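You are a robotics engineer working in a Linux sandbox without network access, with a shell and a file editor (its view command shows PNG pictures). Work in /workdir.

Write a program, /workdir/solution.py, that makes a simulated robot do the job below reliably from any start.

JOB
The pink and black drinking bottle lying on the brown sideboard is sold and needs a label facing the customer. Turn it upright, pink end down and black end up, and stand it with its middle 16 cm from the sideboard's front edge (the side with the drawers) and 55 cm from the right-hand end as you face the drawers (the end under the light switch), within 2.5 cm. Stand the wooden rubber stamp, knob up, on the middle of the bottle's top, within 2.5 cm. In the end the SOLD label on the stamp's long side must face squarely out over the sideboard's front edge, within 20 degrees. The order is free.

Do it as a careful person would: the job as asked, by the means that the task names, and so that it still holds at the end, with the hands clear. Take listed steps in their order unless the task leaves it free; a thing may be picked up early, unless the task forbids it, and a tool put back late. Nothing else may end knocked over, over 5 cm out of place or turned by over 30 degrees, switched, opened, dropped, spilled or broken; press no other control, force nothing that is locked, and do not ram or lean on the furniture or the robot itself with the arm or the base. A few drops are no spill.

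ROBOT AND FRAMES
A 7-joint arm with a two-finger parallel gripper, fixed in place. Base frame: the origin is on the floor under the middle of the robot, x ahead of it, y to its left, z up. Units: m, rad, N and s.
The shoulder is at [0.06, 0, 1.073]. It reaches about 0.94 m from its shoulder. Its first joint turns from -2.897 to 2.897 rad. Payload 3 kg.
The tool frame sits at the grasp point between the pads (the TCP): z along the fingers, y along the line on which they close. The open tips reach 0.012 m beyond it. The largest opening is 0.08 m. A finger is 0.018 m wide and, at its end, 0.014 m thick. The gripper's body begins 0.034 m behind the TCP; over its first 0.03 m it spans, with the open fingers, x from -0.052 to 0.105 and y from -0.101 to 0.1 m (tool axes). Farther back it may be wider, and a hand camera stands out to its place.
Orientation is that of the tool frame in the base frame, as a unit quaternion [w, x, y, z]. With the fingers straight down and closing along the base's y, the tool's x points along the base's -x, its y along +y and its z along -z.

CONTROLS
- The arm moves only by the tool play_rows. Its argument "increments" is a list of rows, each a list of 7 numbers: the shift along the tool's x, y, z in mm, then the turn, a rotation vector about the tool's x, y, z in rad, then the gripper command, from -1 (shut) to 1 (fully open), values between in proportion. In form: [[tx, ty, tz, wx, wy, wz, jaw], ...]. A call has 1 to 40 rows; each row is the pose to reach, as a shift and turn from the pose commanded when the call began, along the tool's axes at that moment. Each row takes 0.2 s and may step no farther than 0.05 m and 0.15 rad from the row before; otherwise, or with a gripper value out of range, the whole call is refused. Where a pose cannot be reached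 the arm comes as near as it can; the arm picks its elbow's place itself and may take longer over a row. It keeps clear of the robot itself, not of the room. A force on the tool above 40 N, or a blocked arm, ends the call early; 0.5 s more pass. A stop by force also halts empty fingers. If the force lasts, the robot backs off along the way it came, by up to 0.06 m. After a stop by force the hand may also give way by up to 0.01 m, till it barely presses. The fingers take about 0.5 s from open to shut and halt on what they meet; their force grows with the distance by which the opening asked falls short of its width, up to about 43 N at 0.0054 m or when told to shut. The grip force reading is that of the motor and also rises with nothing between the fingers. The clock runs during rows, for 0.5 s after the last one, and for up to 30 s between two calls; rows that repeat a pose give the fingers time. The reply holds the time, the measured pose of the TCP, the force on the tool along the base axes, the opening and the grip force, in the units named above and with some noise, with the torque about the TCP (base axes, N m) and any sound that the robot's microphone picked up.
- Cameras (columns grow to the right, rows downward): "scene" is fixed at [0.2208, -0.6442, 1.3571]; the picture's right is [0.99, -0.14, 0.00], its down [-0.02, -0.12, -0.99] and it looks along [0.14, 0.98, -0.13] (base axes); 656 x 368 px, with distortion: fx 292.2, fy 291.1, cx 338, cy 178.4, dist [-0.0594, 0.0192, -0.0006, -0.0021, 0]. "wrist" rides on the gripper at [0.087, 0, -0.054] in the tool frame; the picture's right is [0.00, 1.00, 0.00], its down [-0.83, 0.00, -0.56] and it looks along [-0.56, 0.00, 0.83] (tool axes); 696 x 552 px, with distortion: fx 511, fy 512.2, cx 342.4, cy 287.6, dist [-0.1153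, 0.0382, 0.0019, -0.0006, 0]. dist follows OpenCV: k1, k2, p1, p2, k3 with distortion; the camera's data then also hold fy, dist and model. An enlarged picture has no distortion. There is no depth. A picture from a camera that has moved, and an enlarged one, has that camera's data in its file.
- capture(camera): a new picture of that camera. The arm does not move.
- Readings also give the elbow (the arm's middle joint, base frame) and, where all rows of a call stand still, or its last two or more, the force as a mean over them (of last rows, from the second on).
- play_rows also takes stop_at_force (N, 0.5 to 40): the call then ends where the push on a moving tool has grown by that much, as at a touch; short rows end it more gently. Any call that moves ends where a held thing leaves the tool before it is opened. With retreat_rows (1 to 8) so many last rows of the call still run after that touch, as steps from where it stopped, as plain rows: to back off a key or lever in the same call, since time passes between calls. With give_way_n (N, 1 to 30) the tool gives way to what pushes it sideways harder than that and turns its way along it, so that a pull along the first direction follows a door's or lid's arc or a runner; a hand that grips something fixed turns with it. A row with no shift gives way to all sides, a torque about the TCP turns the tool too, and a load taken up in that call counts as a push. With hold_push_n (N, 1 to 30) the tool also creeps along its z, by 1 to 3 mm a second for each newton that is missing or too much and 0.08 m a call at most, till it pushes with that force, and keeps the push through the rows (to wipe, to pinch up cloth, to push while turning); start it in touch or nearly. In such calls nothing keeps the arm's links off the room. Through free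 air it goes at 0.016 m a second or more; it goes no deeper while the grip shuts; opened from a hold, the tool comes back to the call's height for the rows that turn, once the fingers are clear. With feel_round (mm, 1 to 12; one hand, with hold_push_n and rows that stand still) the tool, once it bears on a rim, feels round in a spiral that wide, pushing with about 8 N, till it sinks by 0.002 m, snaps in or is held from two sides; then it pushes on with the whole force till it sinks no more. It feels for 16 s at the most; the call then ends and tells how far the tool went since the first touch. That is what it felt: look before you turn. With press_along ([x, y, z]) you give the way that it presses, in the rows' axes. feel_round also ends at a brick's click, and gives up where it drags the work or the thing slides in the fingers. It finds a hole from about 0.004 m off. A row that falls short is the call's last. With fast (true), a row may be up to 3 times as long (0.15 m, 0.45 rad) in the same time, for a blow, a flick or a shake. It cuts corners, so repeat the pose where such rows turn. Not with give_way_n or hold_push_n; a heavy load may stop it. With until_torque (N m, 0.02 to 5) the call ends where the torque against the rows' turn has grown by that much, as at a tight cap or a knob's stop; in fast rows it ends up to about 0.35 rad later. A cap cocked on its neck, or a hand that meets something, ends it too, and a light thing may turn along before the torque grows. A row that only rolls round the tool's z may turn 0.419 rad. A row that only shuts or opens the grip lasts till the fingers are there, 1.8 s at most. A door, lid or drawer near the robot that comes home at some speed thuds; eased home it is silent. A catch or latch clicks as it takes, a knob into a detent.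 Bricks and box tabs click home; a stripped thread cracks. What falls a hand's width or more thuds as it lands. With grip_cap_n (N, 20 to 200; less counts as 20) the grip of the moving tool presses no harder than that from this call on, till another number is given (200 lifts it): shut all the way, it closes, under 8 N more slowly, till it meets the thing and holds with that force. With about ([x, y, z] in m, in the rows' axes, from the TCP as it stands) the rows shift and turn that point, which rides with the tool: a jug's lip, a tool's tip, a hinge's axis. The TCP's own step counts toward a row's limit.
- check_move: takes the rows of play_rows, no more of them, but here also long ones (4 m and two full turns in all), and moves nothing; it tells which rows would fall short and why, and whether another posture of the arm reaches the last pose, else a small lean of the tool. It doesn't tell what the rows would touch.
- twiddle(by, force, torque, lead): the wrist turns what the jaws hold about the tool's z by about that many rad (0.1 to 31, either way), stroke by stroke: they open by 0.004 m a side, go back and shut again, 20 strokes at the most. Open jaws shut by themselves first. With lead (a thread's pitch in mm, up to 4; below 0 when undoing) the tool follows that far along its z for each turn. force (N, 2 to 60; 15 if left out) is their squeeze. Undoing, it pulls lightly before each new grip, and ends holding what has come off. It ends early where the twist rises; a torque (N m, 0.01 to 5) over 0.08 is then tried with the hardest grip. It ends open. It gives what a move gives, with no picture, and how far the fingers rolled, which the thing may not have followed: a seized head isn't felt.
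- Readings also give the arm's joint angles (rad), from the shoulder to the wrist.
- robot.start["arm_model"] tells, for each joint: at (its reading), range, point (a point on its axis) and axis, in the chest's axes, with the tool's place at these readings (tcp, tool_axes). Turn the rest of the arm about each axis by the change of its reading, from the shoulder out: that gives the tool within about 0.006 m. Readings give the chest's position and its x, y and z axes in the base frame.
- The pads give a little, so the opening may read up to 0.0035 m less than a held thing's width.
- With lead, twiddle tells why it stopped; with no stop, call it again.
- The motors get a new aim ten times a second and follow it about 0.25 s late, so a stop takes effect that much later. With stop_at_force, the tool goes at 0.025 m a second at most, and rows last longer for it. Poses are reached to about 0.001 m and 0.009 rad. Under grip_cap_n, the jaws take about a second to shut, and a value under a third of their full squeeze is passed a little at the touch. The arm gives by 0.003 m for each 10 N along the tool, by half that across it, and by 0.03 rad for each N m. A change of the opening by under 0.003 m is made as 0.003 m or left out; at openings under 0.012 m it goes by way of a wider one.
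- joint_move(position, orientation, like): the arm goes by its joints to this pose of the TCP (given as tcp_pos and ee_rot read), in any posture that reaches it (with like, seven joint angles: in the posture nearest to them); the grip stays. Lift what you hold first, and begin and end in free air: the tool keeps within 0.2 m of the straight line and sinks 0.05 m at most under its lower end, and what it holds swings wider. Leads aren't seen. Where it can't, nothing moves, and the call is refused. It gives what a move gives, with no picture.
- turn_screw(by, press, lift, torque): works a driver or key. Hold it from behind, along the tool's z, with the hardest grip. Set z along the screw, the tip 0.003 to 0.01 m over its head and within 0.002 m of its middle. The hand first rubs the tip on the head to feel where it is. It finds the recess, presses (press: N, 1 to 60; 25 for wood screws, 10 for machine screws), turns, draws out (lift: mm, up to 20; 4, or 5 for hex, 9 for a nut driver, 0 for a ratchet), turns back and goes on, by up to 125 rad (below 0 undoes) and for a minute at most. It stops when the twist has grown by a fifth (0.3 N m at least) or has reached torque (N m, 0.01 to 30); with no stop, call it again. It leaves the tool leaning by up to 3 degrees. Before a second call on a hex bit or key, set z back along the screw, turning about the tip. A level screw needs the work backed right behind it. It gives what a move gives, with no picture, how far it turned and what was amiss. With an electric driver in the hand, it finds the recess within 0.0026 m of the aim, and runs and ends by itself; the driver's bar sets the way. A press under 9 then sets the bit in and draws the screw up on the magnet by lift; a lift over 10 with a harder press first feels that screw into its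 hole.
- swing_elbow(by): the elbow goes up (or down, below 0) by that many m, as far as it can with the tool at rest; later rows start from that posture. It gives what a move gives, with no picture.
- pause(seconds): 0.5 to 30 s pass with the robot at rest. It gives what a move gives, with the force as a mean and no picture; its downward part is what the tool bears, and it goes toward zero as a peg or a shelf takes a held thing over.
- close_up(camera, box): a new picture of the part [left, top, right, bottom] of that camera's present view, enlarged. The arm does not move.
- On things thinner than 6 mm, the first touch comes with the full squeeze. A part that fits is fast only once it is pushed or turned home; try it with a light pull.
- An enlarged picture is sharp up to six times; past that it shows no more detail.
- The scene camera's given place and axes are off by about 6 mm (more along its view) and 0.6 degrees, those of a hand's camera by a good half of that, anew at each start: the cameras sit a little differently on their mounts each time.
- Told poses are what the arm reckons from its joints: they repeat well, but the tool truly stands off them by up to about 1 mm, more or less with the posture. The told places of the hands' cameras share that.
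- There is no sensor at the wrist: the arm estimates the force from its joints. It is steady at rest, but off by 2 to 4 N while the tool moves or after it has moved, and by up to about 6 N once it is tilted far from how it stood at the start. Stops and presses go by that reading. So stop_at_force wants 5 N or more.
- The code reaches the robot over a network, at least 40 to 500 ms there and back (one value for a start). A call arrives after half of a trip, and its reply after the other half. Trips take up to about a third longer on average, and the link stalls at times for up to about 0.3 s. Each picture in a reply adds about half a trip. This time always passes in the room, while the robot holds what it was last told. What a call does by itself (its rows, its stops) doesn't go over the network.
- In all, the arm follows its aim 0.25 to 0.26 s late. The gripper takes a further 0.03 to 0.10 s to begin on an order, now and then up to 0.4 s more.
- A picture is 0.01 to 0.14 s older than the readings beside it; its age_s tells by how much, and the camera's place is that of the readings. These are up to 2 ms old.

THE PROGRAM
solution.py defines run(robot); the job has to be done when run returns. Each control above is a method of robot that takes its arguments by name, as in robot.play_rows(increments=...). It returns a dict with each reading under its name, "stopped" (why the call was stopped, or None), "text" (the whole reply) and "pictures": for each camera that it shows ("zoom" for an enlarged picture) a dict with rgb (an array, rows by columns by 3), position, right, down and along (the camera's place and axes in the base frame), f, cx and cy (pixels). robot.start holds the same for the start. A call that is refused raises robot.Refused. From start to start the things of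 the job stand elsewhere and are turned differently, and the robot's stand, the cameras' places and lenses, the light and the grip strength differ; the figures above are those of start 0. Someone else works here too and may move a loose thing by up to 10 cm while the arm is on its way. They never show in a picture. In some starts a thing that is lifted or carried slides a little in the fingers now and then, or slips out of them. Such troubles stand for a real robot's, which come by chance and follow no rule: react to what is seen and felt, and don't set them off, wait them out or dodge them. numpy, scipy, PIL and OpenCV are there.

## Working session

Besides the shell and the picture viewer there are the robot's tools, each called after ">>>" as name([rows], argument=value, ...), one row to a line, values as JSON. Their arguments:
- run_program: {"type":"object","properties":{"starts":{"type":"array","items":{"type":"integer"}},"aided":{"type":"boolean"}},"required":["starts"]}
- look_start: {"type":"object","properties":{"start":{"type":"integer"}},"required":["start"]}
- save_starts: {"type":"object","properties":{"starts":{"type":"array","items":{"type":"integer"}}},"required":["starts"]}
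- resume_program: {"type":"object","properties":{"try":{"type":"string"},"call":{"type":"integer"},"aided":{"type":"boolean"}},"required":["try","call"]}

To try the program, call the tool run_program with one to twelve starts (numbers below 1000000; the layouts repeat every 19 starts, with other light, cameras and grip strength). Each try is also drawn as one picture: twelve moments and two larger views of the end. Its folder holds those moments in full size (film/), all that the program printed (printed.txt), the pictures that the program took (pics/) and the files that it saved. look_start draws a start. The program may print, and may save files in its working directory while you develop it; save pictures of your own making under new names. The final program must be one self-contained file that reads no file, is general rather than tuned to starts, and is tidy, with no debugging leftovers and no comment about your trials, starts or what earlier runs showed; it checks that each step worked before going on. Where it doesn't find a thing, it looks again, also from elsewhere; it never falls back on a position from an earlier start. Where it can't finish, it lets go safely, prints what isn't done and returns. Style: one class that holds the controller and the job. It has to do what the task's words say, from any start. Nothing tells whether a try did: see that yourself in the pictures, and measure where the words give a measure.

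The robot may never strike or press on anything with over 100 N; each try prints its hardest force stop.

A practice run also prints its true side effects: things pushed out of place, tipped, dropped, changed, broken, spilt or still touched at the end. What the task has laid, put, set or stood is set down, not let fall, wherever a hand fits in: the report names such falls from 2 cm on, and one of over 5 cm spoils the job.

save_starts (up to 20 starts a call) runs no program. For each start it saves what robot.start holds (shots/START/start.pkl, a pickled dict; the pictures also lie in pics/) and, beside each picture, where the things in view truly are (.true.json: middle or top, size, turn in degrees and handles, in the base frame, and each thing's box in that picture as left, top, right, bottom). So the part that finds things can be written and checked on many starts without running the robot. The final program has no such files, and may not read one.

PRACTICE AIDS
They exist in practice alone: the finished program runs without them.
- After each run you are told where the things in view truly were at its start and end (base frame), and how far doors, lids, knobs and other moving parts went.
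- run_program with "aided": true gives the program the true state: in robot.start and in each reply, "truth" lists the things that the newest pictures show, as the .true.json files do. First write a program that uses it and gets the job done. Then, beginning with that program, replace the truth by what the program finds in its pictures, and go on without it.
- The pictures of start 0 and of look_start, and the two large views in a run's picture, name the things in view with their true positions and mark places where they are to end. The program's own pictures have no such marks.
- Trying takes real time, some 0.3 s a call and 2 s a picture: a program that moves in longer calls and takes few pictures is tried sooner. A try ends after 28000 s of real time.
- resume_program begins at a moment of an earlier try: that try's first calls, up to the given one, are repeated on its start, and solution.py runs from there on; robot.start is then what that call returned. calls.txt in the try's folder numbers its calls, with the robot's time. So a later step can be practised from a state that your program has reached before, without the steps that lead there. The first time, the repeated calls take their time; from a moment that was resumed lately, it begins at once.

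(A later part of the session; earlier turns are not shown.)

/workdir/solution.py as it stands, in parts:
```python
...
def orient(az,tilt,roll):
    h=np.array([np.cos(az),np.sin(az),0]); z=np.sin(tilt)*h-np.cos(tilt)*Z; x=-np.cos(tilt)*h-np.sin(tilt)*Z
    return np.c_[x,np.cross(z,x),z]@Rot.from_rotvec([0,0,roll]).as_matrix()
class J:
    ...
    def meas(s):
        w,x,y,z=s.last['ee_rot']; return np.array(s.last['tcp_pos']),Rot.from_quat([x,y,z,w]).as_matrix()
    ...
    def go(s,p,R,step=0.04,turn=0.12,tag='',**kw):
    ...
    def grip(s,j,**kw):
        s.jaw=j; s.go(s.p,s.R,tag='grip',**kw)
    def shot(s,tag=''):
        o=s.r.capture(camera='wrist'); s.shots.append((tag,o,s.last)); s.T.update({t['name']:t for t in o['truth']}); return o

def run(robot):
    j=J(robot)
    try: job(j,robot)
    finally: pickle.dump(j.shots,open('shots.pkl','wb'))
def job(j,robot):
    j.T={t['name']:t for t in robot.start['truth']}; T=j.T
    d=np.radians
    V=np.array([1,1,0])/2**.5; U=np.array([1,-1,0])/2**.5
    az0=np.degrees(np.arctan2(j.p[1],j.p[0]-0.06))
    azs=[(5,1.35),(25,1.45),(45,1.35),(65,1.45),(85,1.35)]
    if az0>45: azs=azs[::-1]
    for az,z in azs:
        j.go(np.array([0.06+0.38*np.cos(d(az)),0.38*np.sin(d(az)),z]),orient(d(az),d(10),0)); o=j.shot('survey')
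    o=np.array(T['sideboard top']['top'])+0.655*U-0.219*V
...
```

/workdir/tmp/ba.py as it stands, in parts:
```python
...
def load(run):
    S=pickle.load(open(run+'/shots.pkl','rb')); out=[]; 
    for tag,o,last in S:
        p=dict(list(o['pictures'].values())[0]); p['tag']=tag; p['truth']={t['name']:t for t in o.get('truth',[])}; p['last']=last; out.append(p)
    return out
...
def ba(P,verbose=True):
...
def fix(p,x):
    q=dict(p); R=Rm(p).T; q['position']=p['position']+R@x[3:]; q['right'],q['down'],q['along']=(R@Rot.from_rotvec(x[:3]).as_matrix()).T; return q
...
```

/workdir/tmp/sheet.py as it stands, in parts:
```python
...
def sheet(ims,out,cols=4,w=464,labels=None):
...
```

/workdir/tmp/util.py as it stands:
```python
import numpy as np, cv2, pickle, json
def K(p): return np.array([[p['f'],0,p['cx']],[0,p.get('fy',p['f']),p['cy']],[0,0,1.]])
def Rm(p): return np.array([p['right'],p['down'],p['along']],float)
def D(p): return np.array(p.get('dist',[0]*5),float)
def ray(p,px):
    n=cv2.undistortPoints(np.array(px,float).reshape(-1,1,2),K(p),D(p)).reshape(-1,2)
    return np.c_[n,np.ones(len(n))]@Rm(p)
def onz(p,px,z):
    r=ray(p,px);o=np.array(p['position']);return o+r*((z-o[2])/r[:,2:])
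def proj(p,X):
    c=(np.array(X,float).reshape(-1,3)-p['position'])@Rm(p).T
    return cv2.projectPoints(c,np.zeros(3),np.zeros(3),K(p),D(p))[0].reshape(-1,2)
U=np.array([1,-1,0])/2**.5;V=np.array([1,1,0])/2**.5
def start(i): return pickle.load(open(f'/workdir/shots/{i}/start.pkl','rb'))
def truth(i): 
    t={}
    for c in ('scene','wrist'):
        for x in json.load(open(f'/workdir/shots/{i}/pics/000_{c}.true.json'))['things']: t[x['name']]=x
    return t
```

>>> run_program(starts=[22,23,24,25,26,27,29,30], aided=true)

```text
start 22: the program ran to its end; ended at 90 s after 64 calls; force stops 0; side effects: none; picture: runs/006_start22/film.png
truly, at the start (base frame, m): child flask middle [0.279, 0.675, 0.836], turned 135.0 degrees; sideboard top top [0.386, 0.641, 0.8], turned -45.0 degrees; rubber stamp middle [0.551, 0.466, 0.839], turned -115.0 degrees
truly, at the end (base frame, m): child flask middle [0.419, 0.524, 0.875], turned 34.0 degrees; sideboard top top [0.386, 0.641, 0.8], turned -45.0 degrees; rubber stamp middle [0.418, 0.523, 0.989], turned -52.0 degrees; ink pad middle [0.643, 0.417, 0.808], turned -45.0 degrees
truly, parts that move: radio tuning knob turns from 0 (shut) to 270 (open) degrees: 0 at the start, 0 to 0 on the way, 0 at the end; rechargeable desk fan speed dial turns from 0 (shut) to 120 (open) degrees: 0 at the start, 0 to 0 on the way, 0 at the end; radio volume knob turns from 0 (shut) to 270 (open) degrees: 0 at the start, 0 to 0 on the way, 0 at the end

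start 23: the program ran to its end; ended at 82 s after 66 calls; force stops 0; side effects: none; picture: runs/006_start23/film.png
truly, at the start (base frame, m): child flask middle [0.315, 0.711, 0.836], turned 135.0 degrees; sideboard top top [0.421, 0.676, 0.8], turned -45.0 degrees; rubber stamp middle [0.617, 0.3, 0.839], turned -115.0 degrees; tall stick tin middle [0.757, 0.191, 0.895], turned 135.0 degrees; ink pad middle [0.679, 0.452, 0.808], turned -45.0 degrees
truly, at the end (base frame, m): child flask middle [0.454, 0.56, 0.875], turned 36.0 degrees; sideboard top top [0.421, 0.676, 0.8], turned -45.0 degrees; rubber stamp middle [0.453, 0.561, 0.989], turned -45.0 degrees; ink pad middle [0.679, 0.452, 0.808], turned -45.0 degrees; radio tuning knob middle [0.431, 0.814, 0.856], turned to 0.0 degrees (shut 0.0, open 270.0)
truly, parts that move: radio tuning knob turns from 0 (shut) to 270 (open) degrees: 0 at the start, 0 to 0 on the way, 0 at the end; radio volume knob turns from 0 (shut) to 270 (open) degrees: 0 at the start, 0 to 0 on the way, 0 at the end; top sideboard drawer slides from 0 (shut) to 328 (open) mm: 0 at the start, 0 to 0 on the way, 0 at the end; right sideboard door turns from 0 (shut) to 108 (open) degrees: 0 at the start, 0 to 0 on the way, 0 at the end

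start 24: the program ran to its end; ended at 84 s after 66 calls; force stops 0; side effects: none; picture: runs/006_start24/film.png
truly, at the start (base frame, m): child flask middle [0.315, 0.64, 0.836], turned 135.0 degrees; sideboard top top [0.421, 0.605, 0.8], turned -45.0 degrees; rubber stamp middle [0.515, 0.249, 0.839], turned -115.0 degrees
truly, at the end (base frame, m): child flask middle [0.456, 0.489, 0.875], turned 36.0 degrees; sideboard top top [0.421, 0.605, 0.8], turned -45.0 degrees; rubber stamp middle [0.455, 0.489, 0.989], turned -45.0 degrees; ink pad middle [0.679, 0.382, 0.808], turned -45.0 degrees; radio tuning knob middle [0.431, 0.744, 0.856], turned to 0.0 degrees (shut 0.0, open 270.0)
truly, parts that move: radio tuning knob turns from 0 (shut) to 270 (open) degrees: 0 at the start, 0 to 0 on the way, 0 at the end; radio volume knob turns from 0 (shut) to 270 (open) degrees: 0 at the start, 0 to 0 on the way, 0 at the end; rechargeable desk fan vanes turns from 0 (shut) to 180 (open) degrees: 0 at the start, 0 to 0 on the way, 0 at the end; rechargeable desk fan speed dial turns from 0 (shut) to 120 (open) degrees: 0 at the start, 0 to 0 on the way, 0 at the end; top sideboard drawer slides from 0 (shut) to 328 (open) mm: 0 at the start, 0 to 0 on the way, 0 at the end

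start 25: the program ran to its end; ended at 77 s after 61 calls; force stops 0; side effects: none; picture: runs/006_start25/film.png
truly, at the start (base frame, m): child flask middle [0.35, 0.746, 0.836], turned 135.0 degrees; sideboard top top [0.457, 0.711, 0.8], turned -45.0 degrees; rubber stamp middle [0.597, 0.563, 0.839], turned -115.0 degrees
truly, at the end (base frame, m): child flask middle [0.491, 0.595, 0.875], turned 37.0 degrees; sideboard top top [0.457, 0.711, 0.8], turned -45.0 degrees; rubber stamp middle [0.596, 0.561, 0.839], turned -117.0 degrees; ink pad middle [0.714, 0.488, 0.808], turned -45.0 degrees; tumbler middle [0.849, 0.552, 0.846], turned 135.0 degrees; radio tuning knob middle [0.466, 0.85, 0.856], turned to 0.0 degrees (shut 0.0, open 270.0); water jug middle [0.933, 0.396, 0.905], turned -45.0 degrees; radio volume knob middle [0.433, 0.883, 0.856], turned to 0.0 degrees (shut 0.0, open 270.0); tall stick tin middle [0.792, 0.226, 0.895], turned 135.0 degrees; top sideboard drawer middle [0.409, 0.664, 0.63], slid to 0.0 (shut 0.0, open 0.328)
truly, parts that move: light switch rocker turns from -7 (shut) to 7 (open) degrees: 7 at the start, 7 to 7 on the way, 7 at the end; second light switch rocker turns from -7 (shut) to 7 (open) degrees: 7 at the start, 7 to 7 on the way, 7 at the end; third light switch rocker turns from -7 (shut) to 7 (open) degrees: 7 at the start, 7 to 7 on the way, 7 at the end; radio tuning knob turns from 0 (shut) to 270 (open) degrees: 0 at the start, 0 to 0 on the way, 0 at the end; radio volume knob turns from 0 (shut) to 270 (open) degrees: 0 at the start, 0 to 0 on the way, 0 at the end; rechargeable desk fan vanes turns from 0 (shut) to 180 (open) degrees: 0 at the start, 0 to 0 on the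 way, 0 at the end; top sideboard drawer slides from 0 (shut) to 328 (open) mm: 0 at the start, 0 to 0 on the way, 0 at the end; rechargeable desk fan speed dial turns from 0 (shut) to 120 (open) degrees: 0 at the start, 0 to 0 on the way, 0 at the end
STOP grip None 0.0 [0.598 0.542 0.861] [([0.491, 0.595, 0.875], 0, 37.0), ([0.591, 0.563, 0.84], 8, -117.0)]
MOVED rubber stamp slift [0.591 0.563 0.84 ] [0.596 0.561 0.839] -117.0 0 tcp [0.5945 0.5599 1.0623]
STOP slift None 0.0 [0.594 0.56  1.062] [([0.491, 0.595, 0.875], 0, 37.0), ([0.596, 0.561, 0.839], 0, -117.0)]
STOP sover None 0.0 [0.593 0.56  1.062] [([0.491, 0.595, 0.875], 0, 37.0), ([0.596, 0.561, 0.839], 0, -117.0)]
STOP sover None 0.0 [0.593 0.557 1.023] [([0.491, 0.595, 0.875], 0, 37.0), ([0.596, 0.561, 0.839], 0, -117.0)]

start 26: the program ran to its end; ended at 87 s after 64 calls; force stops 0; side effects: none; picture: runs/006_start26/film.png
truly, at the start (base frame, m): child flask middle [0.315, 0.711, 0.836], turned 135.0 degrees; sideboard top top [0.421, 0.676, 0.8], turned -45.0 degrees; rubber stamp middle [0.688, 0.309, 0.839], turned -115.0 degrees
truly, at the end (base frame, m): child flask middle [0.457, 0.561, 0.875], turned 36.0 degrees; sideboard top top [0.421, 0.676, 0.8], turned -45.0 degrees; rubber stamp middle [0.458, 0.561, 0.989], turned -45.0 degrees; ink pad middle [0.679, 0.452, 0.808], turned -45.0 degrees; radio middle [0.397, 0.921, 0.896], turned -45.0 degrees
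truly, parts that move: light switch rocker turns from -7 (shut) to 7 (open) degrees: 7 at the start, 7 to 7 on the way, 7 at the end; second light switch rocker turns from -7 (shut) to 7 (open) degrees: 7 at the start, 7 to 7 on the way, 7 at the end; third light switch rocker turns from -7 (shut) to 7 (open) degrees: 7 at the start, 7 to 7 on the way, 7 at the end; radio tuning knob turns from 0 (shut) to 270 (open) degrees: 0 at the start, 0 to 0 on the way, 0 at the end; rechargeable desk fan vanes turns from 0 (shut) to 180 (open) degrees: 0 at the start, 0 to 0 on the way, 0 at the end; top sideboard drawer slides from 0 (shut) to 328 (open) mm: 0 at the start, 0 to 0 on the way, 0 at the end; rechargeable desk fan speed dial turns from 0 (shut) to 120 (open) degrees: 0 at the start, 0 to 0 on the way, 0 at the end; radio volume knob turns from 0 (shut) to 270 (open) degrees: 0 at the start, 0 to 0 on the way, 0 at the end

start 27: the program ran to its end; ended at 81 s after 61 calls; force stops 0; side effects: none; picture: runs/006_start27/film.png
truly, at the start (base frame, m): child flask middle [0.35, 0.746, 0.836], turned 135.0 degrees; sideboard top top [0.457, 0.711, 0.8], turned -45.0 degrees; rubber stamp middle [0.613, 0.325, 0.839], turned -115.0 degrees
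truly, at the end (base frame, m): child flask middle [0.49, 0.593, 0.875], turned 36.0 degrees; sideboard top top [0.457, 0.711, 0.8], turned -45.0 degrees; rubber stamp middle [0.612, 0.325, 0.839], turned -115.0 degrees; radio tuning knob middle [0.466, 0.85, 0.856], turned to 0.0 degrees (shut 0.0, open 270.0); ink pad middle [0.714, 0.488, 0.808], turned -45.0 degrees; radio volume knob middle [0.433, 0.883, 0.856], turned to 0.0 degrees (shut 0.0, open 270.0); radio middle [0.433, 0.956, 0.896], turned -45.0 degrees; tumbler middle [0.849, 0.552, 0.846], turned 135.0 degrees; top sideboard drawer middle [0.409, 0.664, 0.63], slid to 0.0 (shut 0.0, open 0.328)
truly, parts that move: radio tuning knob turns from 0 (shut) to 270 (open) degrees: 0 at the start, 0 to 0 on the way, 0 at the end; top sideboard drawer slides from 0 (shut) to 328 (open) mm: 0 at the start, 0 to 0 on the way, 0 at the end; radio volume knob turns from 0 (shut) to 270 (open) degrees: 0 at the start, 0 to 0 on the way, 0 at the end; right sideboard door turns from 0 (shut) to 108 (open) degrees: 0 at the start, 0 to 0 on the way, 0 at the end
SLID slift [ 3. -1. 21.] ([16.0, 0.0, 89.0], 1, -115.0) 0.0
STOP slift stopped in row 4: the held thing left the tool; the commanded pose is now the measured one 0.0 [0.612 0.324 0.929] [([0.49, 0.593, 0.875], 0, 36.0), ([0.612, 0.325, 0.839], 1, -115.0)]
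STOP sover None 0.0 [0.49  0.593 1.07 ] [([0.49, 0.593, 0.875], 0, 36.0), ([0.612, 0.325, 0.839], 0, -115.0)]
STOP sover None 0.0 [0.491 0.594 1.03 ] [([0.49, 0.593, 0.875], 0, 36.0), ([0.612, 0.325, 0.839], 0, -115.0)]

start 29: the program ran to its end; ended at 89 s after 61 calls; force stops 0; side effects: stamp tipped; picture: runs/006_start29/film.png
truly, at the start (base frame, m): child flask middle [0.279, 0.746, 0.836], turned 135.0 degrees; sideboard top top [0.386, 0.711, 0.8], turned -45.0 degrees; rubber stamp middle [0.496, 0.465, 0.839], turned -115.0 degrees; ink pad middle [0.643, 0.488, 0.808], turned -45.0 degrees
truly, at the end (base frame, m): child flask middle [0.425, 0.601, 0.875], turned 36.0 degrees; sideboard top top [0.386, 0.711, 0.8], turned -45.0 degrees; rubber stamp middle [0.565, 0.432, 0.816], turned -118.0 degrees; radio tuning knob middle [0.396, 0.85, 0.856], turned to 0.0 degrees (shut 0.0, open 270.0); ink pad middle [0.644, 0.488, 0.808], turned -45.0 degrees; radio volume knob middle [0.362, 0.883, 0.856], turned to 0.0 degrees (shut 0.0, open 270.0); radio middle [0.362, 0.956, 0.896], turned -45.0 degrees; tumbler middle [0.778, 0.552, 0.846], turned 135.0 degrees; top sideboard drawer middle [0.338, 0.664, 0.63], slid to 0.0 (shut 0.0, open 0.328)
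truly, parts that move: light switch rocker turns from -7 (shut) to 7 (open) degrees: 7 at the start, 7 to 7 on the way, 7 at the end; second light switch rocker turns from -7 (shut) to 7 (open) degrees: 7 at the start, 7 to 7 on the way, 7 at the end; third light switch rocker turns from -7 (shut) to 7 (open) degrees: 7 at the start, 7 to 7 on the way, 7 at the end; radio tuning knob turns from 0 (shut) to 270 (open) degrees: 0 at the start, 0 to 0 on the way, 0 at the end; radio volume knob turns from 0 (shut) to 270 (open) degrees: 0 at the start, 0 to 0 on the way, 0 at the end; rechargeable desk fan vanes turns from 0 (shut) to 180 (open) degrees: 0 at the start, 0 to 0 on the way, 0 at the end; top sideboard drawer slides from 0 (shut) to 328 (open) mm: 0 at the start, 0 to 0 on the way, 0 at the end; rechargeable desk fan speed dial turns from 0 (shut) to 120 (open) degrees: 0 at the start, 0 to 0 on the way, 0 at the end
SLID lift [34.  1. 41.] ([32.0, 1.0, 44.0], 86, 159.0) 0.0711
MOVED rubber stamp slift [0.496 0.465 0.839] [0.565 0.432 0.816] -118.0 88 tcp [0.496  0.4656 0.94  ]
STOP slift stopped in row 5: the held thing left the tool; the commanded pose is now the measured one 0.0 [0.496 0.466 0.94 ] [([0.425, 0.601, 0.875], 0, 36.0), ([0.565, 0.432, 0.816], 88, -118.0)]
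STOP sover None 0.0 [0.425 0.601 1.07 ] [([0.425, 0.601, 0.875], 0, 36.0), ([0.565, 0.432, 0.816], 89, -118.0)]
STOP sover None 0.0 [0.425 0.601 1.03 ] [([0.425, 0.601, 0.875], 0, 36.0), ([0.565, 0.432, 0.816], 89, -118.0)]

start 30: the program ran to its end; ended at 92 s after 64 calls; force stops 0; side effects: none; picture: runs/006_start30/film.png
truly, at the start (base frame, m): child flask middle [0.279, 0.675, 0.836], turned 135.0 degrees; sideboard top top [0.386, 0.641, 0.8], turned -45.0 degrees; rubber stamp middle [0.466, 0.364, 0.839], turned -115.0 degrees
truly, at the end (base frame, m): child flask middle [0.419, 0.526, 0.875], turned 36.0 degrees; sideboard top top [0.386, 0.641, 0.8], turned -45.0 degrees; rubber stamp middle [0.418, 0.529, 0.989], turned -49.0 degrees; radio tuning knob middle [0.396, 0.779, 0.856], turned to 0.0 degrees (shut 0.0, open 270.0); ink pad middle [0.643, 0.417, 0.808], turned -45.0 degrees; radio volume knob middle [0.362, 0.812, 0.856], turned to 0.0 degrees (shut 0.0, open 270.0); radio middle [0.362, 0.885, 0.896], turned -45.0 degrees
truly, parts that move: radio tuning knob turns from 0 (shut) to 270 (open) degrees: 0 at the start, 0 to 0 on the way, 0 at the end; radio volume knob turns from 0 (shut) to 270 (open) degrees: 0 at the start, 0 to 0 on the way, 0 at the end; top sideboard drawer slides from 0 (shut) to 328 (open) mm: 0 at the start, 0 to 0 on the way, 0 at the end
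SLID slift [ 5. -0. 22.] ([9.0, -2.0, 38.0], 4, -119.0) 0.0291
```

```bash
cd /workdir && python3 -c "
import sys; sys.path.insert(0,'tmp')
from ba import *; from sheet import sheet
ims=[];L=[]
for r,tags in (('006_start29',('held0','held1','sheld0','sheld1')),('006_start30',('spre','sheld0','sheld1','end')),('006_start27',('zoom','sheld0','sheld1'))):
    P=load('runs/'+r); ims+=[p['rgb'][:,:,::-1] for p in P if p['tag'] in tags]; L+=[r[-2:]+p['tag'] for p in P if p['tag'] in tags]
sheet(ims,'tmp/a.png',4,420,L)"; grep -n "" runs/006_start29/calls.txt | sed -n 44,58p | cut -d: -f2 | tr '\n' ';'
```

```text
44 64.1 s close_up;45 67.2 s play_rows;46 67.4 s capture;47 67.7 s close_up;48 70.8 s play_rows;49 73.7 s play_rows;50 75.4 s play_rows;51 75.6 s capture;52 76.7 s play_rows;53 80.3 s play_rows;54 81.6 s play_rows;55 81.8 s capture;56 83.3 s play_rows;57 86.2 s play_rows;58 87.3 s play_rows;
```

View /workdir/tmp/a.png

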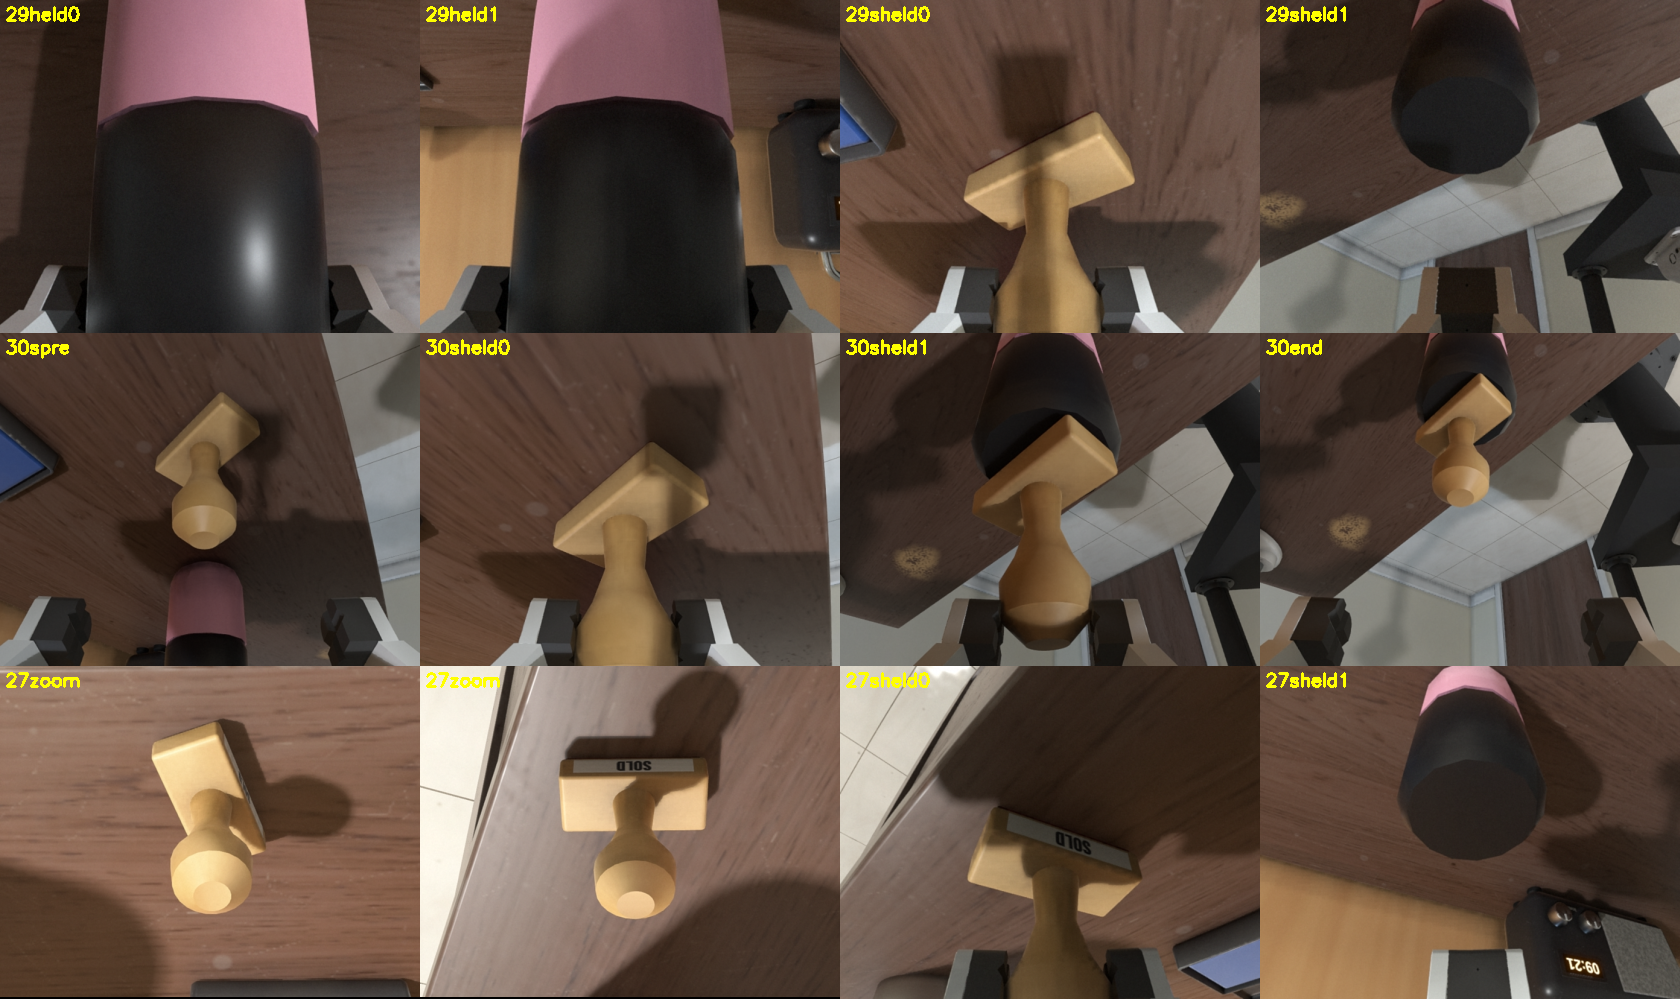

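```bash
cd /workdir && cat > tmp/prof.py <<'E'
import sys; sys.path.insert(0,'/workdir/tmp')
from ba import *
ims=[]
for run in ('006_start27','006_start30'):
    P=load('/workdir/runs/'+run)
    x,X=ba([p for p in P if p['tag'] in('survey','over')])
    for p in [p for p in P if p['tag']=='zoom'][1:]+[p for p in P if p['tag'] in('stood',)][:1 if run[-1]=='7' else 0]+[p for p in P if p['tag'] in('over',)][:1 if run[-1]=='0' else 0]:
        q=fix(p,x)
        if p['tag']=='zoom':
            t=p['truth']['rubber stamp']; c=np.array(t['centre']); c[2]=0.8; ax=np.array([0,0,1.]); prof=[(0.021,.0095),(0.036,.008),(0.055,.0155),(0.069,.0155),(0.078,.007)]
        else:
            t=p['truth']['child flask']; ax=np.array([0,0,1.]) if t['tilt']<10 else -V; c=np.array(t['centre'])-0.075*ax; prof=[(0,.021),(0.009,.032),(0.022,.036),(0.074,.036),(0.142,.036),(0.15,.030)]
        s=4 if p['tag']=='over' else 2
        im=cv2.resize(np.ascontiguousarray(p['rgb'][:,:,::-1]),None,fx=s,fy=s,interpolation=cv2.INTER_CUBIC); im=(255*(im/255.)**.7).astype(np.uint8)
        a=np.linspace(0,2*np.pi,40); e1=U;e2=np.cross(ax,U)
        pl=lambda X:cv2.polylines(im,[np.int32((proj(q,X)+.5)*s-.5+.5)],True,(0,255,0),1)
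        for h,r in prof: pl(c+h*ax+r*(np.cos(a)[:,None]*e1+np.sin(a)[:,None]*e2))
        if p['tag']=='zoom':
            y=np.radians(t['yaw']); e1=np.array([np.cos(y),np.sin(y),0]); e2=np.cross(ax,e1)
            for h in (0.004,0.021): pl([c+h*ax+i*.031*e1+j*.016*e2 for i,j in((1,1),(1,-1),(-1,-1),(-1,1))])
        m=(proj(q,t['centre'])[0]*s).astype(int); m=np.clip(m,350,[im.shape[1]-350,im.shape[0]-350]); ims.append(im[m[1]-350:m[1]+350,m[0]-250:m[0]+250])
cv2.imwrite('/workdir/tmp/a.png',np.hstack(ims))
E
python3 tmp/prof.py
cp solution.py tmp/aided.py
python3 - <<'E'
s=open('/workdir/solution.py').read()
s=s[:s.index('def run')]+'''
def run(robot):
    j=J(robot); d=np.radians; j.shot(); T=j.T
    st=np.array(T['rubber stamp']['centre']); st[2]=0.8+0.048
    R=orient(d(20),d(0),0)
    j.go(st+0.2*Z,R); j.go(st-0.07*R[:,2],R); j.go(st,R,step=0.01,stop_at_force=10); j.grip(-1); j.shot()
    def log():
        p,M=j.meas(); t=T['rubber stamp']; print(j.last['time'],round(p[2],3),j.last['grip_width'],j.last['grip_force'],np.round(M.T@(t['centre']-p)*1000),t['tilt'],t['yaw'])
    log()
    for h in (0.21,0.211,0.21):
        j.go(st+h*Z,R,step=0.02); log()
    j.shot()
'''
open('/workdir/solution.py','w').write(s)
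E
```

```text
3150 1927 1530 med0 1.06 med 0.27 mrad/mm [ 0.5 -2.3  7.5 -1.2 -4.8  8. ] sd [1.1 0.6 0.2 0.5 0.9 0.7] z 0.7997 816
3609 2701 2330 med0 0.52 med 0.23 mrad/mm [-0.5 -2.8 -0.6  0.6  0.7  1.6] sd [0.8 0.5 0.2 0.4 0.6 0.4] z 0.8008 1673
```

View /workdir/tmp/a.png

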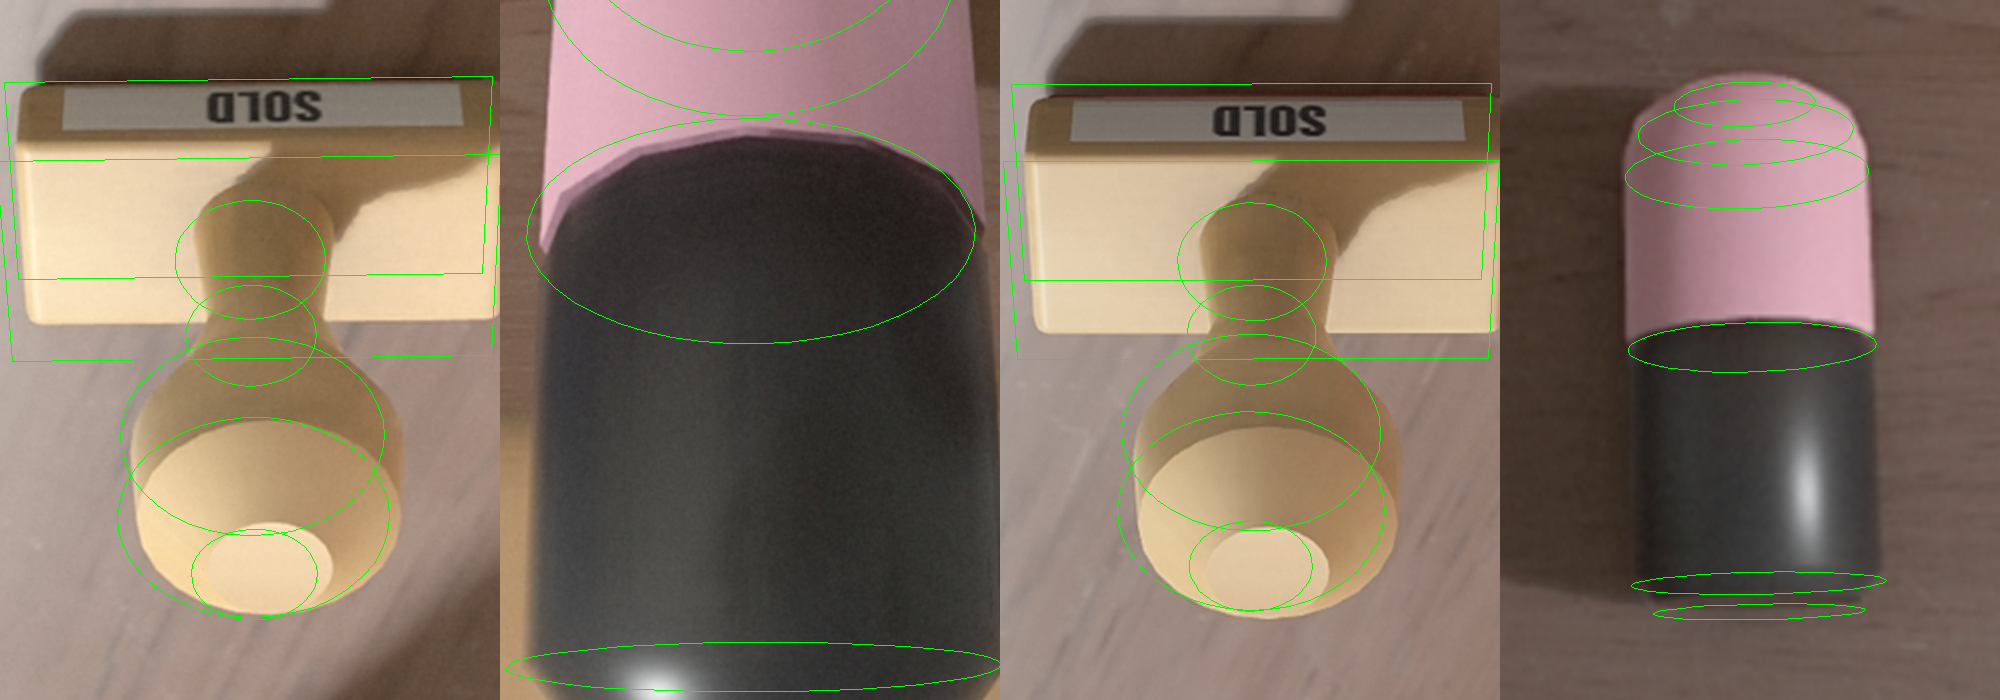

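>>> resume_program(try="runs/006_start29", call=45, aided=true)

```text
start 29: the program ran to its end; ended at 82 s after 10 calls; force stops 0; side effects: stamp is still touched; picture: runs/007_start29/film.png
truly, at the start (base frame, m): child flask middle [0.279, 0.746, 0.836], turned 135.0 degrees; sideboard top top [0.386, 0.711, 0.8], turned -45.0 degrees; rubber stamp middle [0.496, 0.465, 0.839], turned -115.0 degrees; ink pad middle [0.643, 0.488, 0.808], turned -45.0 degrees
truly, at the end (base frame, m): child flask middle [0.425, 0.601, 0.875], turned 36.0 degrees; sideboard top top [0.386, 0.711, 0.8], turned -45.0 degrees; rubber stamp middle [0.496, 0.465, 1.053], turned -115.0 degrees; ink pad middle [0.643, 0.488, 0.808], turned -45.0 degrees; tumbler middle [0.778, 0.552, 0.846], turned 135.0 degrees; tall stick tin middle [0.721, 0.226, 0.895], turned 135.0 degrees; water jug middle [0.863, 0.396, 0.905], turned -45.0 degrees; radio tuning knob middle [0.396, 0.85, 0.856], turned to 0.0 degrees (shut 0.0, open 270.0)
truly, parts that move: light switch rocker turns from -7 (shut) to 7 (open) degrees: 7 at the start, 7 to 7 on the way, 7 at the end; second light switch rocker turns from -7 (shut) to 7 (open) degrees: 7 at the start, 7 to 7 on the way, 7 at the end; third light switch rocker turns from -7 (shut) to 7 (open) degrees: 7 at the start, 7 to 7 on the way, 7 at the end; radio tuning knob turns from 0 (shut) to 270 (open) degrees: 0 at the start, 0 to 0 on the way, 0 at the end; radio volume knob turns from 0 (shut) to 270 (open) degrees: 0 at the start, 0 to 0 on the way, 0 at the end; rechargeable desk fan vanes turns from 0 (shut) to 180 (open) degrees: 0 at the start, 0 to 0 on the way, 0 at the end; top sideboard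 drawer slides from 0 (shut) to 328 (open) mm: 0 at the start, 0 to 0 on the way, 0 at the end; rechargeable desk fan speed dial turns from 0 (shut) to 120 (open) degrees: 0 at the start, 0 to 0 on the way, 0 at the end
76.3 0.848 0.0272 20.7 [-1. -0.  9.] 0 -115.0
SLID  [-1. -0.  9.] ([1.0, -0.0, 5.0], 1, -115.0) 0.0238
79.6 1.058 0.0238 20.8 [ 1. -0.  5.] 1 -115.0
80.6 1.059 0.0238 21.5 [ 0. -1.  5.] 1 -115.0
81.5 1.058 0.0238 21.1 [ 0. -1.  4.] 1 -115.0
```

```bash
cd /workdir && python3 - <<'E'
s=open('/workdir/solution.py').read()
s=s.replace("R=orient(d(20),d(0),0)","R=orient(d(20),d(20),0); st=st+np.array([0,0,0.004])")
s=s.replace("    j.shot()\n","    j.shot()\n    j.go(st-0.01*Z,R,step=0.02); log(); j.grip(1); log(); j.go(j.p-0.07*R[:,2],R); log()\n") if False else s
s+="    j.go(st+0.02*Z,R); j.go(st-0.01*Z,R,step=0.003,stop_at_force=6); log(); j.grip(1); log(); j.go(j.p-0.07*R[:,2],R); log()\n"
open('/workdir/solution.py','w').write(s)
E
```

```text
(no output)
```

>>> resume_program(try="runs/006_start27", call=45, aided=true)

```text
start 27: the program ran to its end; ended at 81 s after 14 calls; force stops 1, the hardest at 40 N; side effects: none; picture: runs/008_start27/film.png
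truly, at the start (base frame, m): child flask middle [0.35, 0.746, 0.836], turned 135.0 degrees; sideboard top top [0.457, 0.711, 0.8], turned -45.0 degrees; rubber stamp middle [0.613, 0.325, 0.839], turned -115.0 degrees
truly, at the end (base frame, m): child flask middle [0.49, 0.593, 0.875], turned 36.0 degrees; sideboard top top [0.457, 0.711, 0.8], turned -45.0 degrees; rubber stamp middle [0.612, 0.325, 0.839], turned -117.0 degrees; tall stick tin middle [0.792, 0.226, 0.895], turned 135.0 degrees; ink pad middle [0.714, 0.488, 0.808], turned -45.0 degrees; water jug middle [0.933, 0.396, 0.905], turned -45.0 degrees; tumbler middle [0.849, 0.552, 0.846], turned 135.0 degrees
truly, parts that move: radio volume knob turns from 0 (shut) to 270 (open) degrees: 0 at the start, 0 to 0 on the way, 0 at the end; top sideboard drawer slides from 0 (shut) to 328 (open) mm: 0 at the start, 0 to 0 on the way, 0 at the end; right sideboard door turns from 0 (shut) to 108 (open) degrees: 0 at the start, 0 to 0 on the way, 0 at the end
71.4 0.852 0.0307 38.3 [ 4. -0. 13.] 0 -115.0
SLID  [ 4. -0. 13.] ([27.0, -0.0, 76.0], 0, -114.0) 0.0
STOP  stopped in row 4: the held thing left the tool; the commanded pose is now the measured one 0.0 [0.613 0.325 0.92 ] [([0.49, 0.593, 0.875], 0, 36.0), ([0.613, 0.325, 0.839], 0, -114.0)]
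73.0 0.92 0.0 28.8 [27. -0. 76.] 0 -114.0
STOP  None 0.0 [0.613 0.325 1.063] [([0.49, 0.593, 0.875], 0, 36.0), ([0.613, 0.325, 0.839], 0, -114.0)]
75.2 1.063 0.0 28.9 [ 76.   0. 211.] 0 -114.0
STOP  None 0.0 [0.613 0.325 1.062] [([0.49, 0.593, 0.875], 0, 36.0), ([0.613, 0.325, 0.839], 0, -114.0)]
76.0 1.062 0.0 29.3 [ 76.   0. 210.] 0 -114.0
SLID  [27. -0. 76.] ([20.0, 2.0, 51.0], 1, -114.0) 0.0
STOP  stopped in row 5: the force on the tool passed its limit at 40 N (the readings are from after the stop); the commanded pose is now the measured one 0.0 [0.615 0.324 0.894] [([0.49, 0.593, 0.875], 0, 36.0), ([0.613, 0.325, 0.839], 1, -114.0)]
STOP  stopped in row 2: the force on the tool changed by as much as was asked; the commanded pose now lies on the row's line, as far along as the tool got 0.0 [0.615 0.324 0.893] [([0.49, 0.593, 0.875], 0, 36.0), ([0.613, 0.325, 0.839], 0, -114.0)]
79.1 0.893 0.0 29.5 [20.  1. 50.] 0 -114.0
80.3 0.896 0.0795 0.8 [19. 19. 44.] 24 -117.0
MOVED rubber stamp  [0.606 0.343 0.848] [0.612 0.325 0.839] -117.0 0 tcp [0.5927 0.316  0.9596]
81.3 0.96 0.0795 0.0 [ 21.   2. 121.] 0 -117.0
```

```bash
cd /workdir && python3 - <<'E'
s=open('/workdir/solution.py').read()
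s=s.replace("st=st+np.array([0,0,0.004])","st[2]=0.852; st=st+0.005*R[:,2]")
s=s.replace("    j.go(st+0.02*Z,R); j.go","    if j.last['grip_width']<0.01: return\n    j.go(st+0.02*Z,R); j.go")
open('/workdir/solution.py','w').write(s)
E
```

```text
(no output)
```

>>> resume_program(try="runs/006_start27", call=45, aided=true)

```text
start 27: the program ran to its end; ended at 82 s after 14 calls; force stops 0; side effects: none; picture: runs/009_start27/film.png
truly, at the start (base frame, m): child flask middle [0.35, 0.746, 0.836], turned 135.0 degrees; sideboard top top [0.457, 0.711, 0.8], turned -45.0 degrees; rubber stamp middle [0.613, 0.325, 0.839], turned -115.0 degrees
truly, at the end (base frame, m): child flask middle [0.49, 0.593, 0.875], turned 36.0 degrees; sideboard top top [0.457, 0.711, 0.8], turned -45.0 degrees; rubber stamp middle [0.617, 0.325, 0.839], turned -115.0 degrees; ink pad middle [0.714, 0.488, 0.808], turned -45.0 degrees; tall stick tin middle [0.792, 0.226, 0.895], turned 135.0 degrees; water jug middle [0.933, 0.396, 0.905], turned -45.0 degrees; tumbler middle [0.849, 0.552, 0.846], turned 135.0 degrees
truly, parts that move: right sideboard door turns from 0 (shut) to 108 (open) degrees: 0 at the start, 0 to 0 on the way, 0 at the end
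71.3 0.847 0.0263 37.4 [ 4. -1.  7.] 0 -115.0
74.3 1.057 0.0266 37.6 [ 3. -1.  8.] 6 -115.0
75.1 1.058 0.0266 37.9 [3. 0. 9.] 6 -115.0
75.9 1.057 0.0266 38.1 [3. 0. 8.] 6 -115.0
80.2 0.85 0.0259 38.3 [ 3. -1.  7.] 4 -115.0
81.4 0.85 0.0795 0.0 [ 2. -2. 11.] 0 -115.0
82.4 0.915 0.0795 0.0 [ 1. -1. 81.] 0 -115.0
```

```bash
cd /workdir && cp solution.py tmp/griptest.py && python3 - <<'E'
s=open('/workdir/solution.py').read()
s=s[:s.index('def run')]+'''
def run(robot):
    j=J(robot); d=np.radians
    c=robot.start['pictures']['scene']; out=[]
    p=np.array([0.45,-0.05,1.15])
    to=p+0.07*Z-c['position']; az=np.arctan2(to[1],to[0])
    for roll in (d(90),0,d(-45),d(-90)):
        j.go(p,orient(az,0,roll))
        x,y=c['cx']+c['f']*(to@c['right'])/(to@c['along']),c['cy']+c['f']*(to@c['down'])/(to@c['along'])
        out.append((robot.close_up(camera='scene',box=[int(x-110),int(y-75),int(x+110),int(y+50)]),j.last))
    pickle.dump(out,open('hand.pkl','wb'))
'''
open('/workdir/solution.py','w').write(s)
E
```

```text
(no output)
```

>>> run_program(starts=[0], aided=true)

```text
start 0: the program ran to its end; ended at 12 s after 8 calls; force stops 0; side effects: none; picture: runs/010_start0/film.png
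truly, at the start (base frame, m): child flask middle [0.35, 0.675, 0.836], turned 135.0 degrees; sideboard top top [0.457, 0.641, 0.8], turned -45.0 degrees; rubber stamp middle [0.734, 0.303, 0.839], turned -115.0 degrees; tall stick tin middle [0.792, 0.156, 0.895], turned 135.0 degrees
truly, at the end (base frame, m): child flask middle [0.35, 0.675, 0.836], turned 135.0 degrees; sideboard top top [0.457, 0.641, 0.8], turned -45.0 degrees; rubber stamp middle [0.734, 0.303, 0.839], turned -115.0 degrees
```

```bash
cd /workdir && cat > tmp/hand.py <<'E'
import sys; sys.path.insert(0,'/workdir/tmp')
from ba import *
ims=[]
for o,l in pickle.load(open('/workdir/runs/010_start0/hand.pkl','rb')):
    p=o['pictures']['zoom']; w,x,y,z=l['ee_rot']; R=Rot.from_quat([x,y,z,w]).as_matrix(); t=np.array(l['tcp_pos'])
    # rectify onto the vertical plane through the TCP, 1 px = 0.8 mm
    to=t-p['position']; to[2]=0; to/=np.linalg.norm(to); e=np.cross(to,[0,0,1.])
    a,b=np.meshgrid(np.arange(-0.18,0.18,0.0008),np.arange(0.36,-0.04,-0.0008))
    q=proj(p,t+a[...,None]*e+b[...,None]*np.array([0,0,1.])).reshape(*a.shape,2).astype(np.float32)
    im=cv2.remap(p['rgb'][:,:,::-1].copy(),q[...,0],q[...,1],1)
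    for k in np.arange(-0.15,0.16,0.05): c=int((k+.18)/.0008); cv2.line(im,(c,0),(c,500),(0,200,0),1)
    for k in np.arange(0,0.36,0.05): c=int((.36-k)/.0008); cv2.line(im,(0,c),(500,c),(0,200,0),1)
    cv2.putText(im,'x.e %.1f y.e %.1f'%(R[:,0]@e,R[:,1]@e),(5,495),0,.6,(0,255,255),2)
    ims.append(im)
cv2.imwrite('/workdir/tmp/a.png',np.hstack(ims))
E
python3 tmp/hand.py
```

```text
(no output)
```

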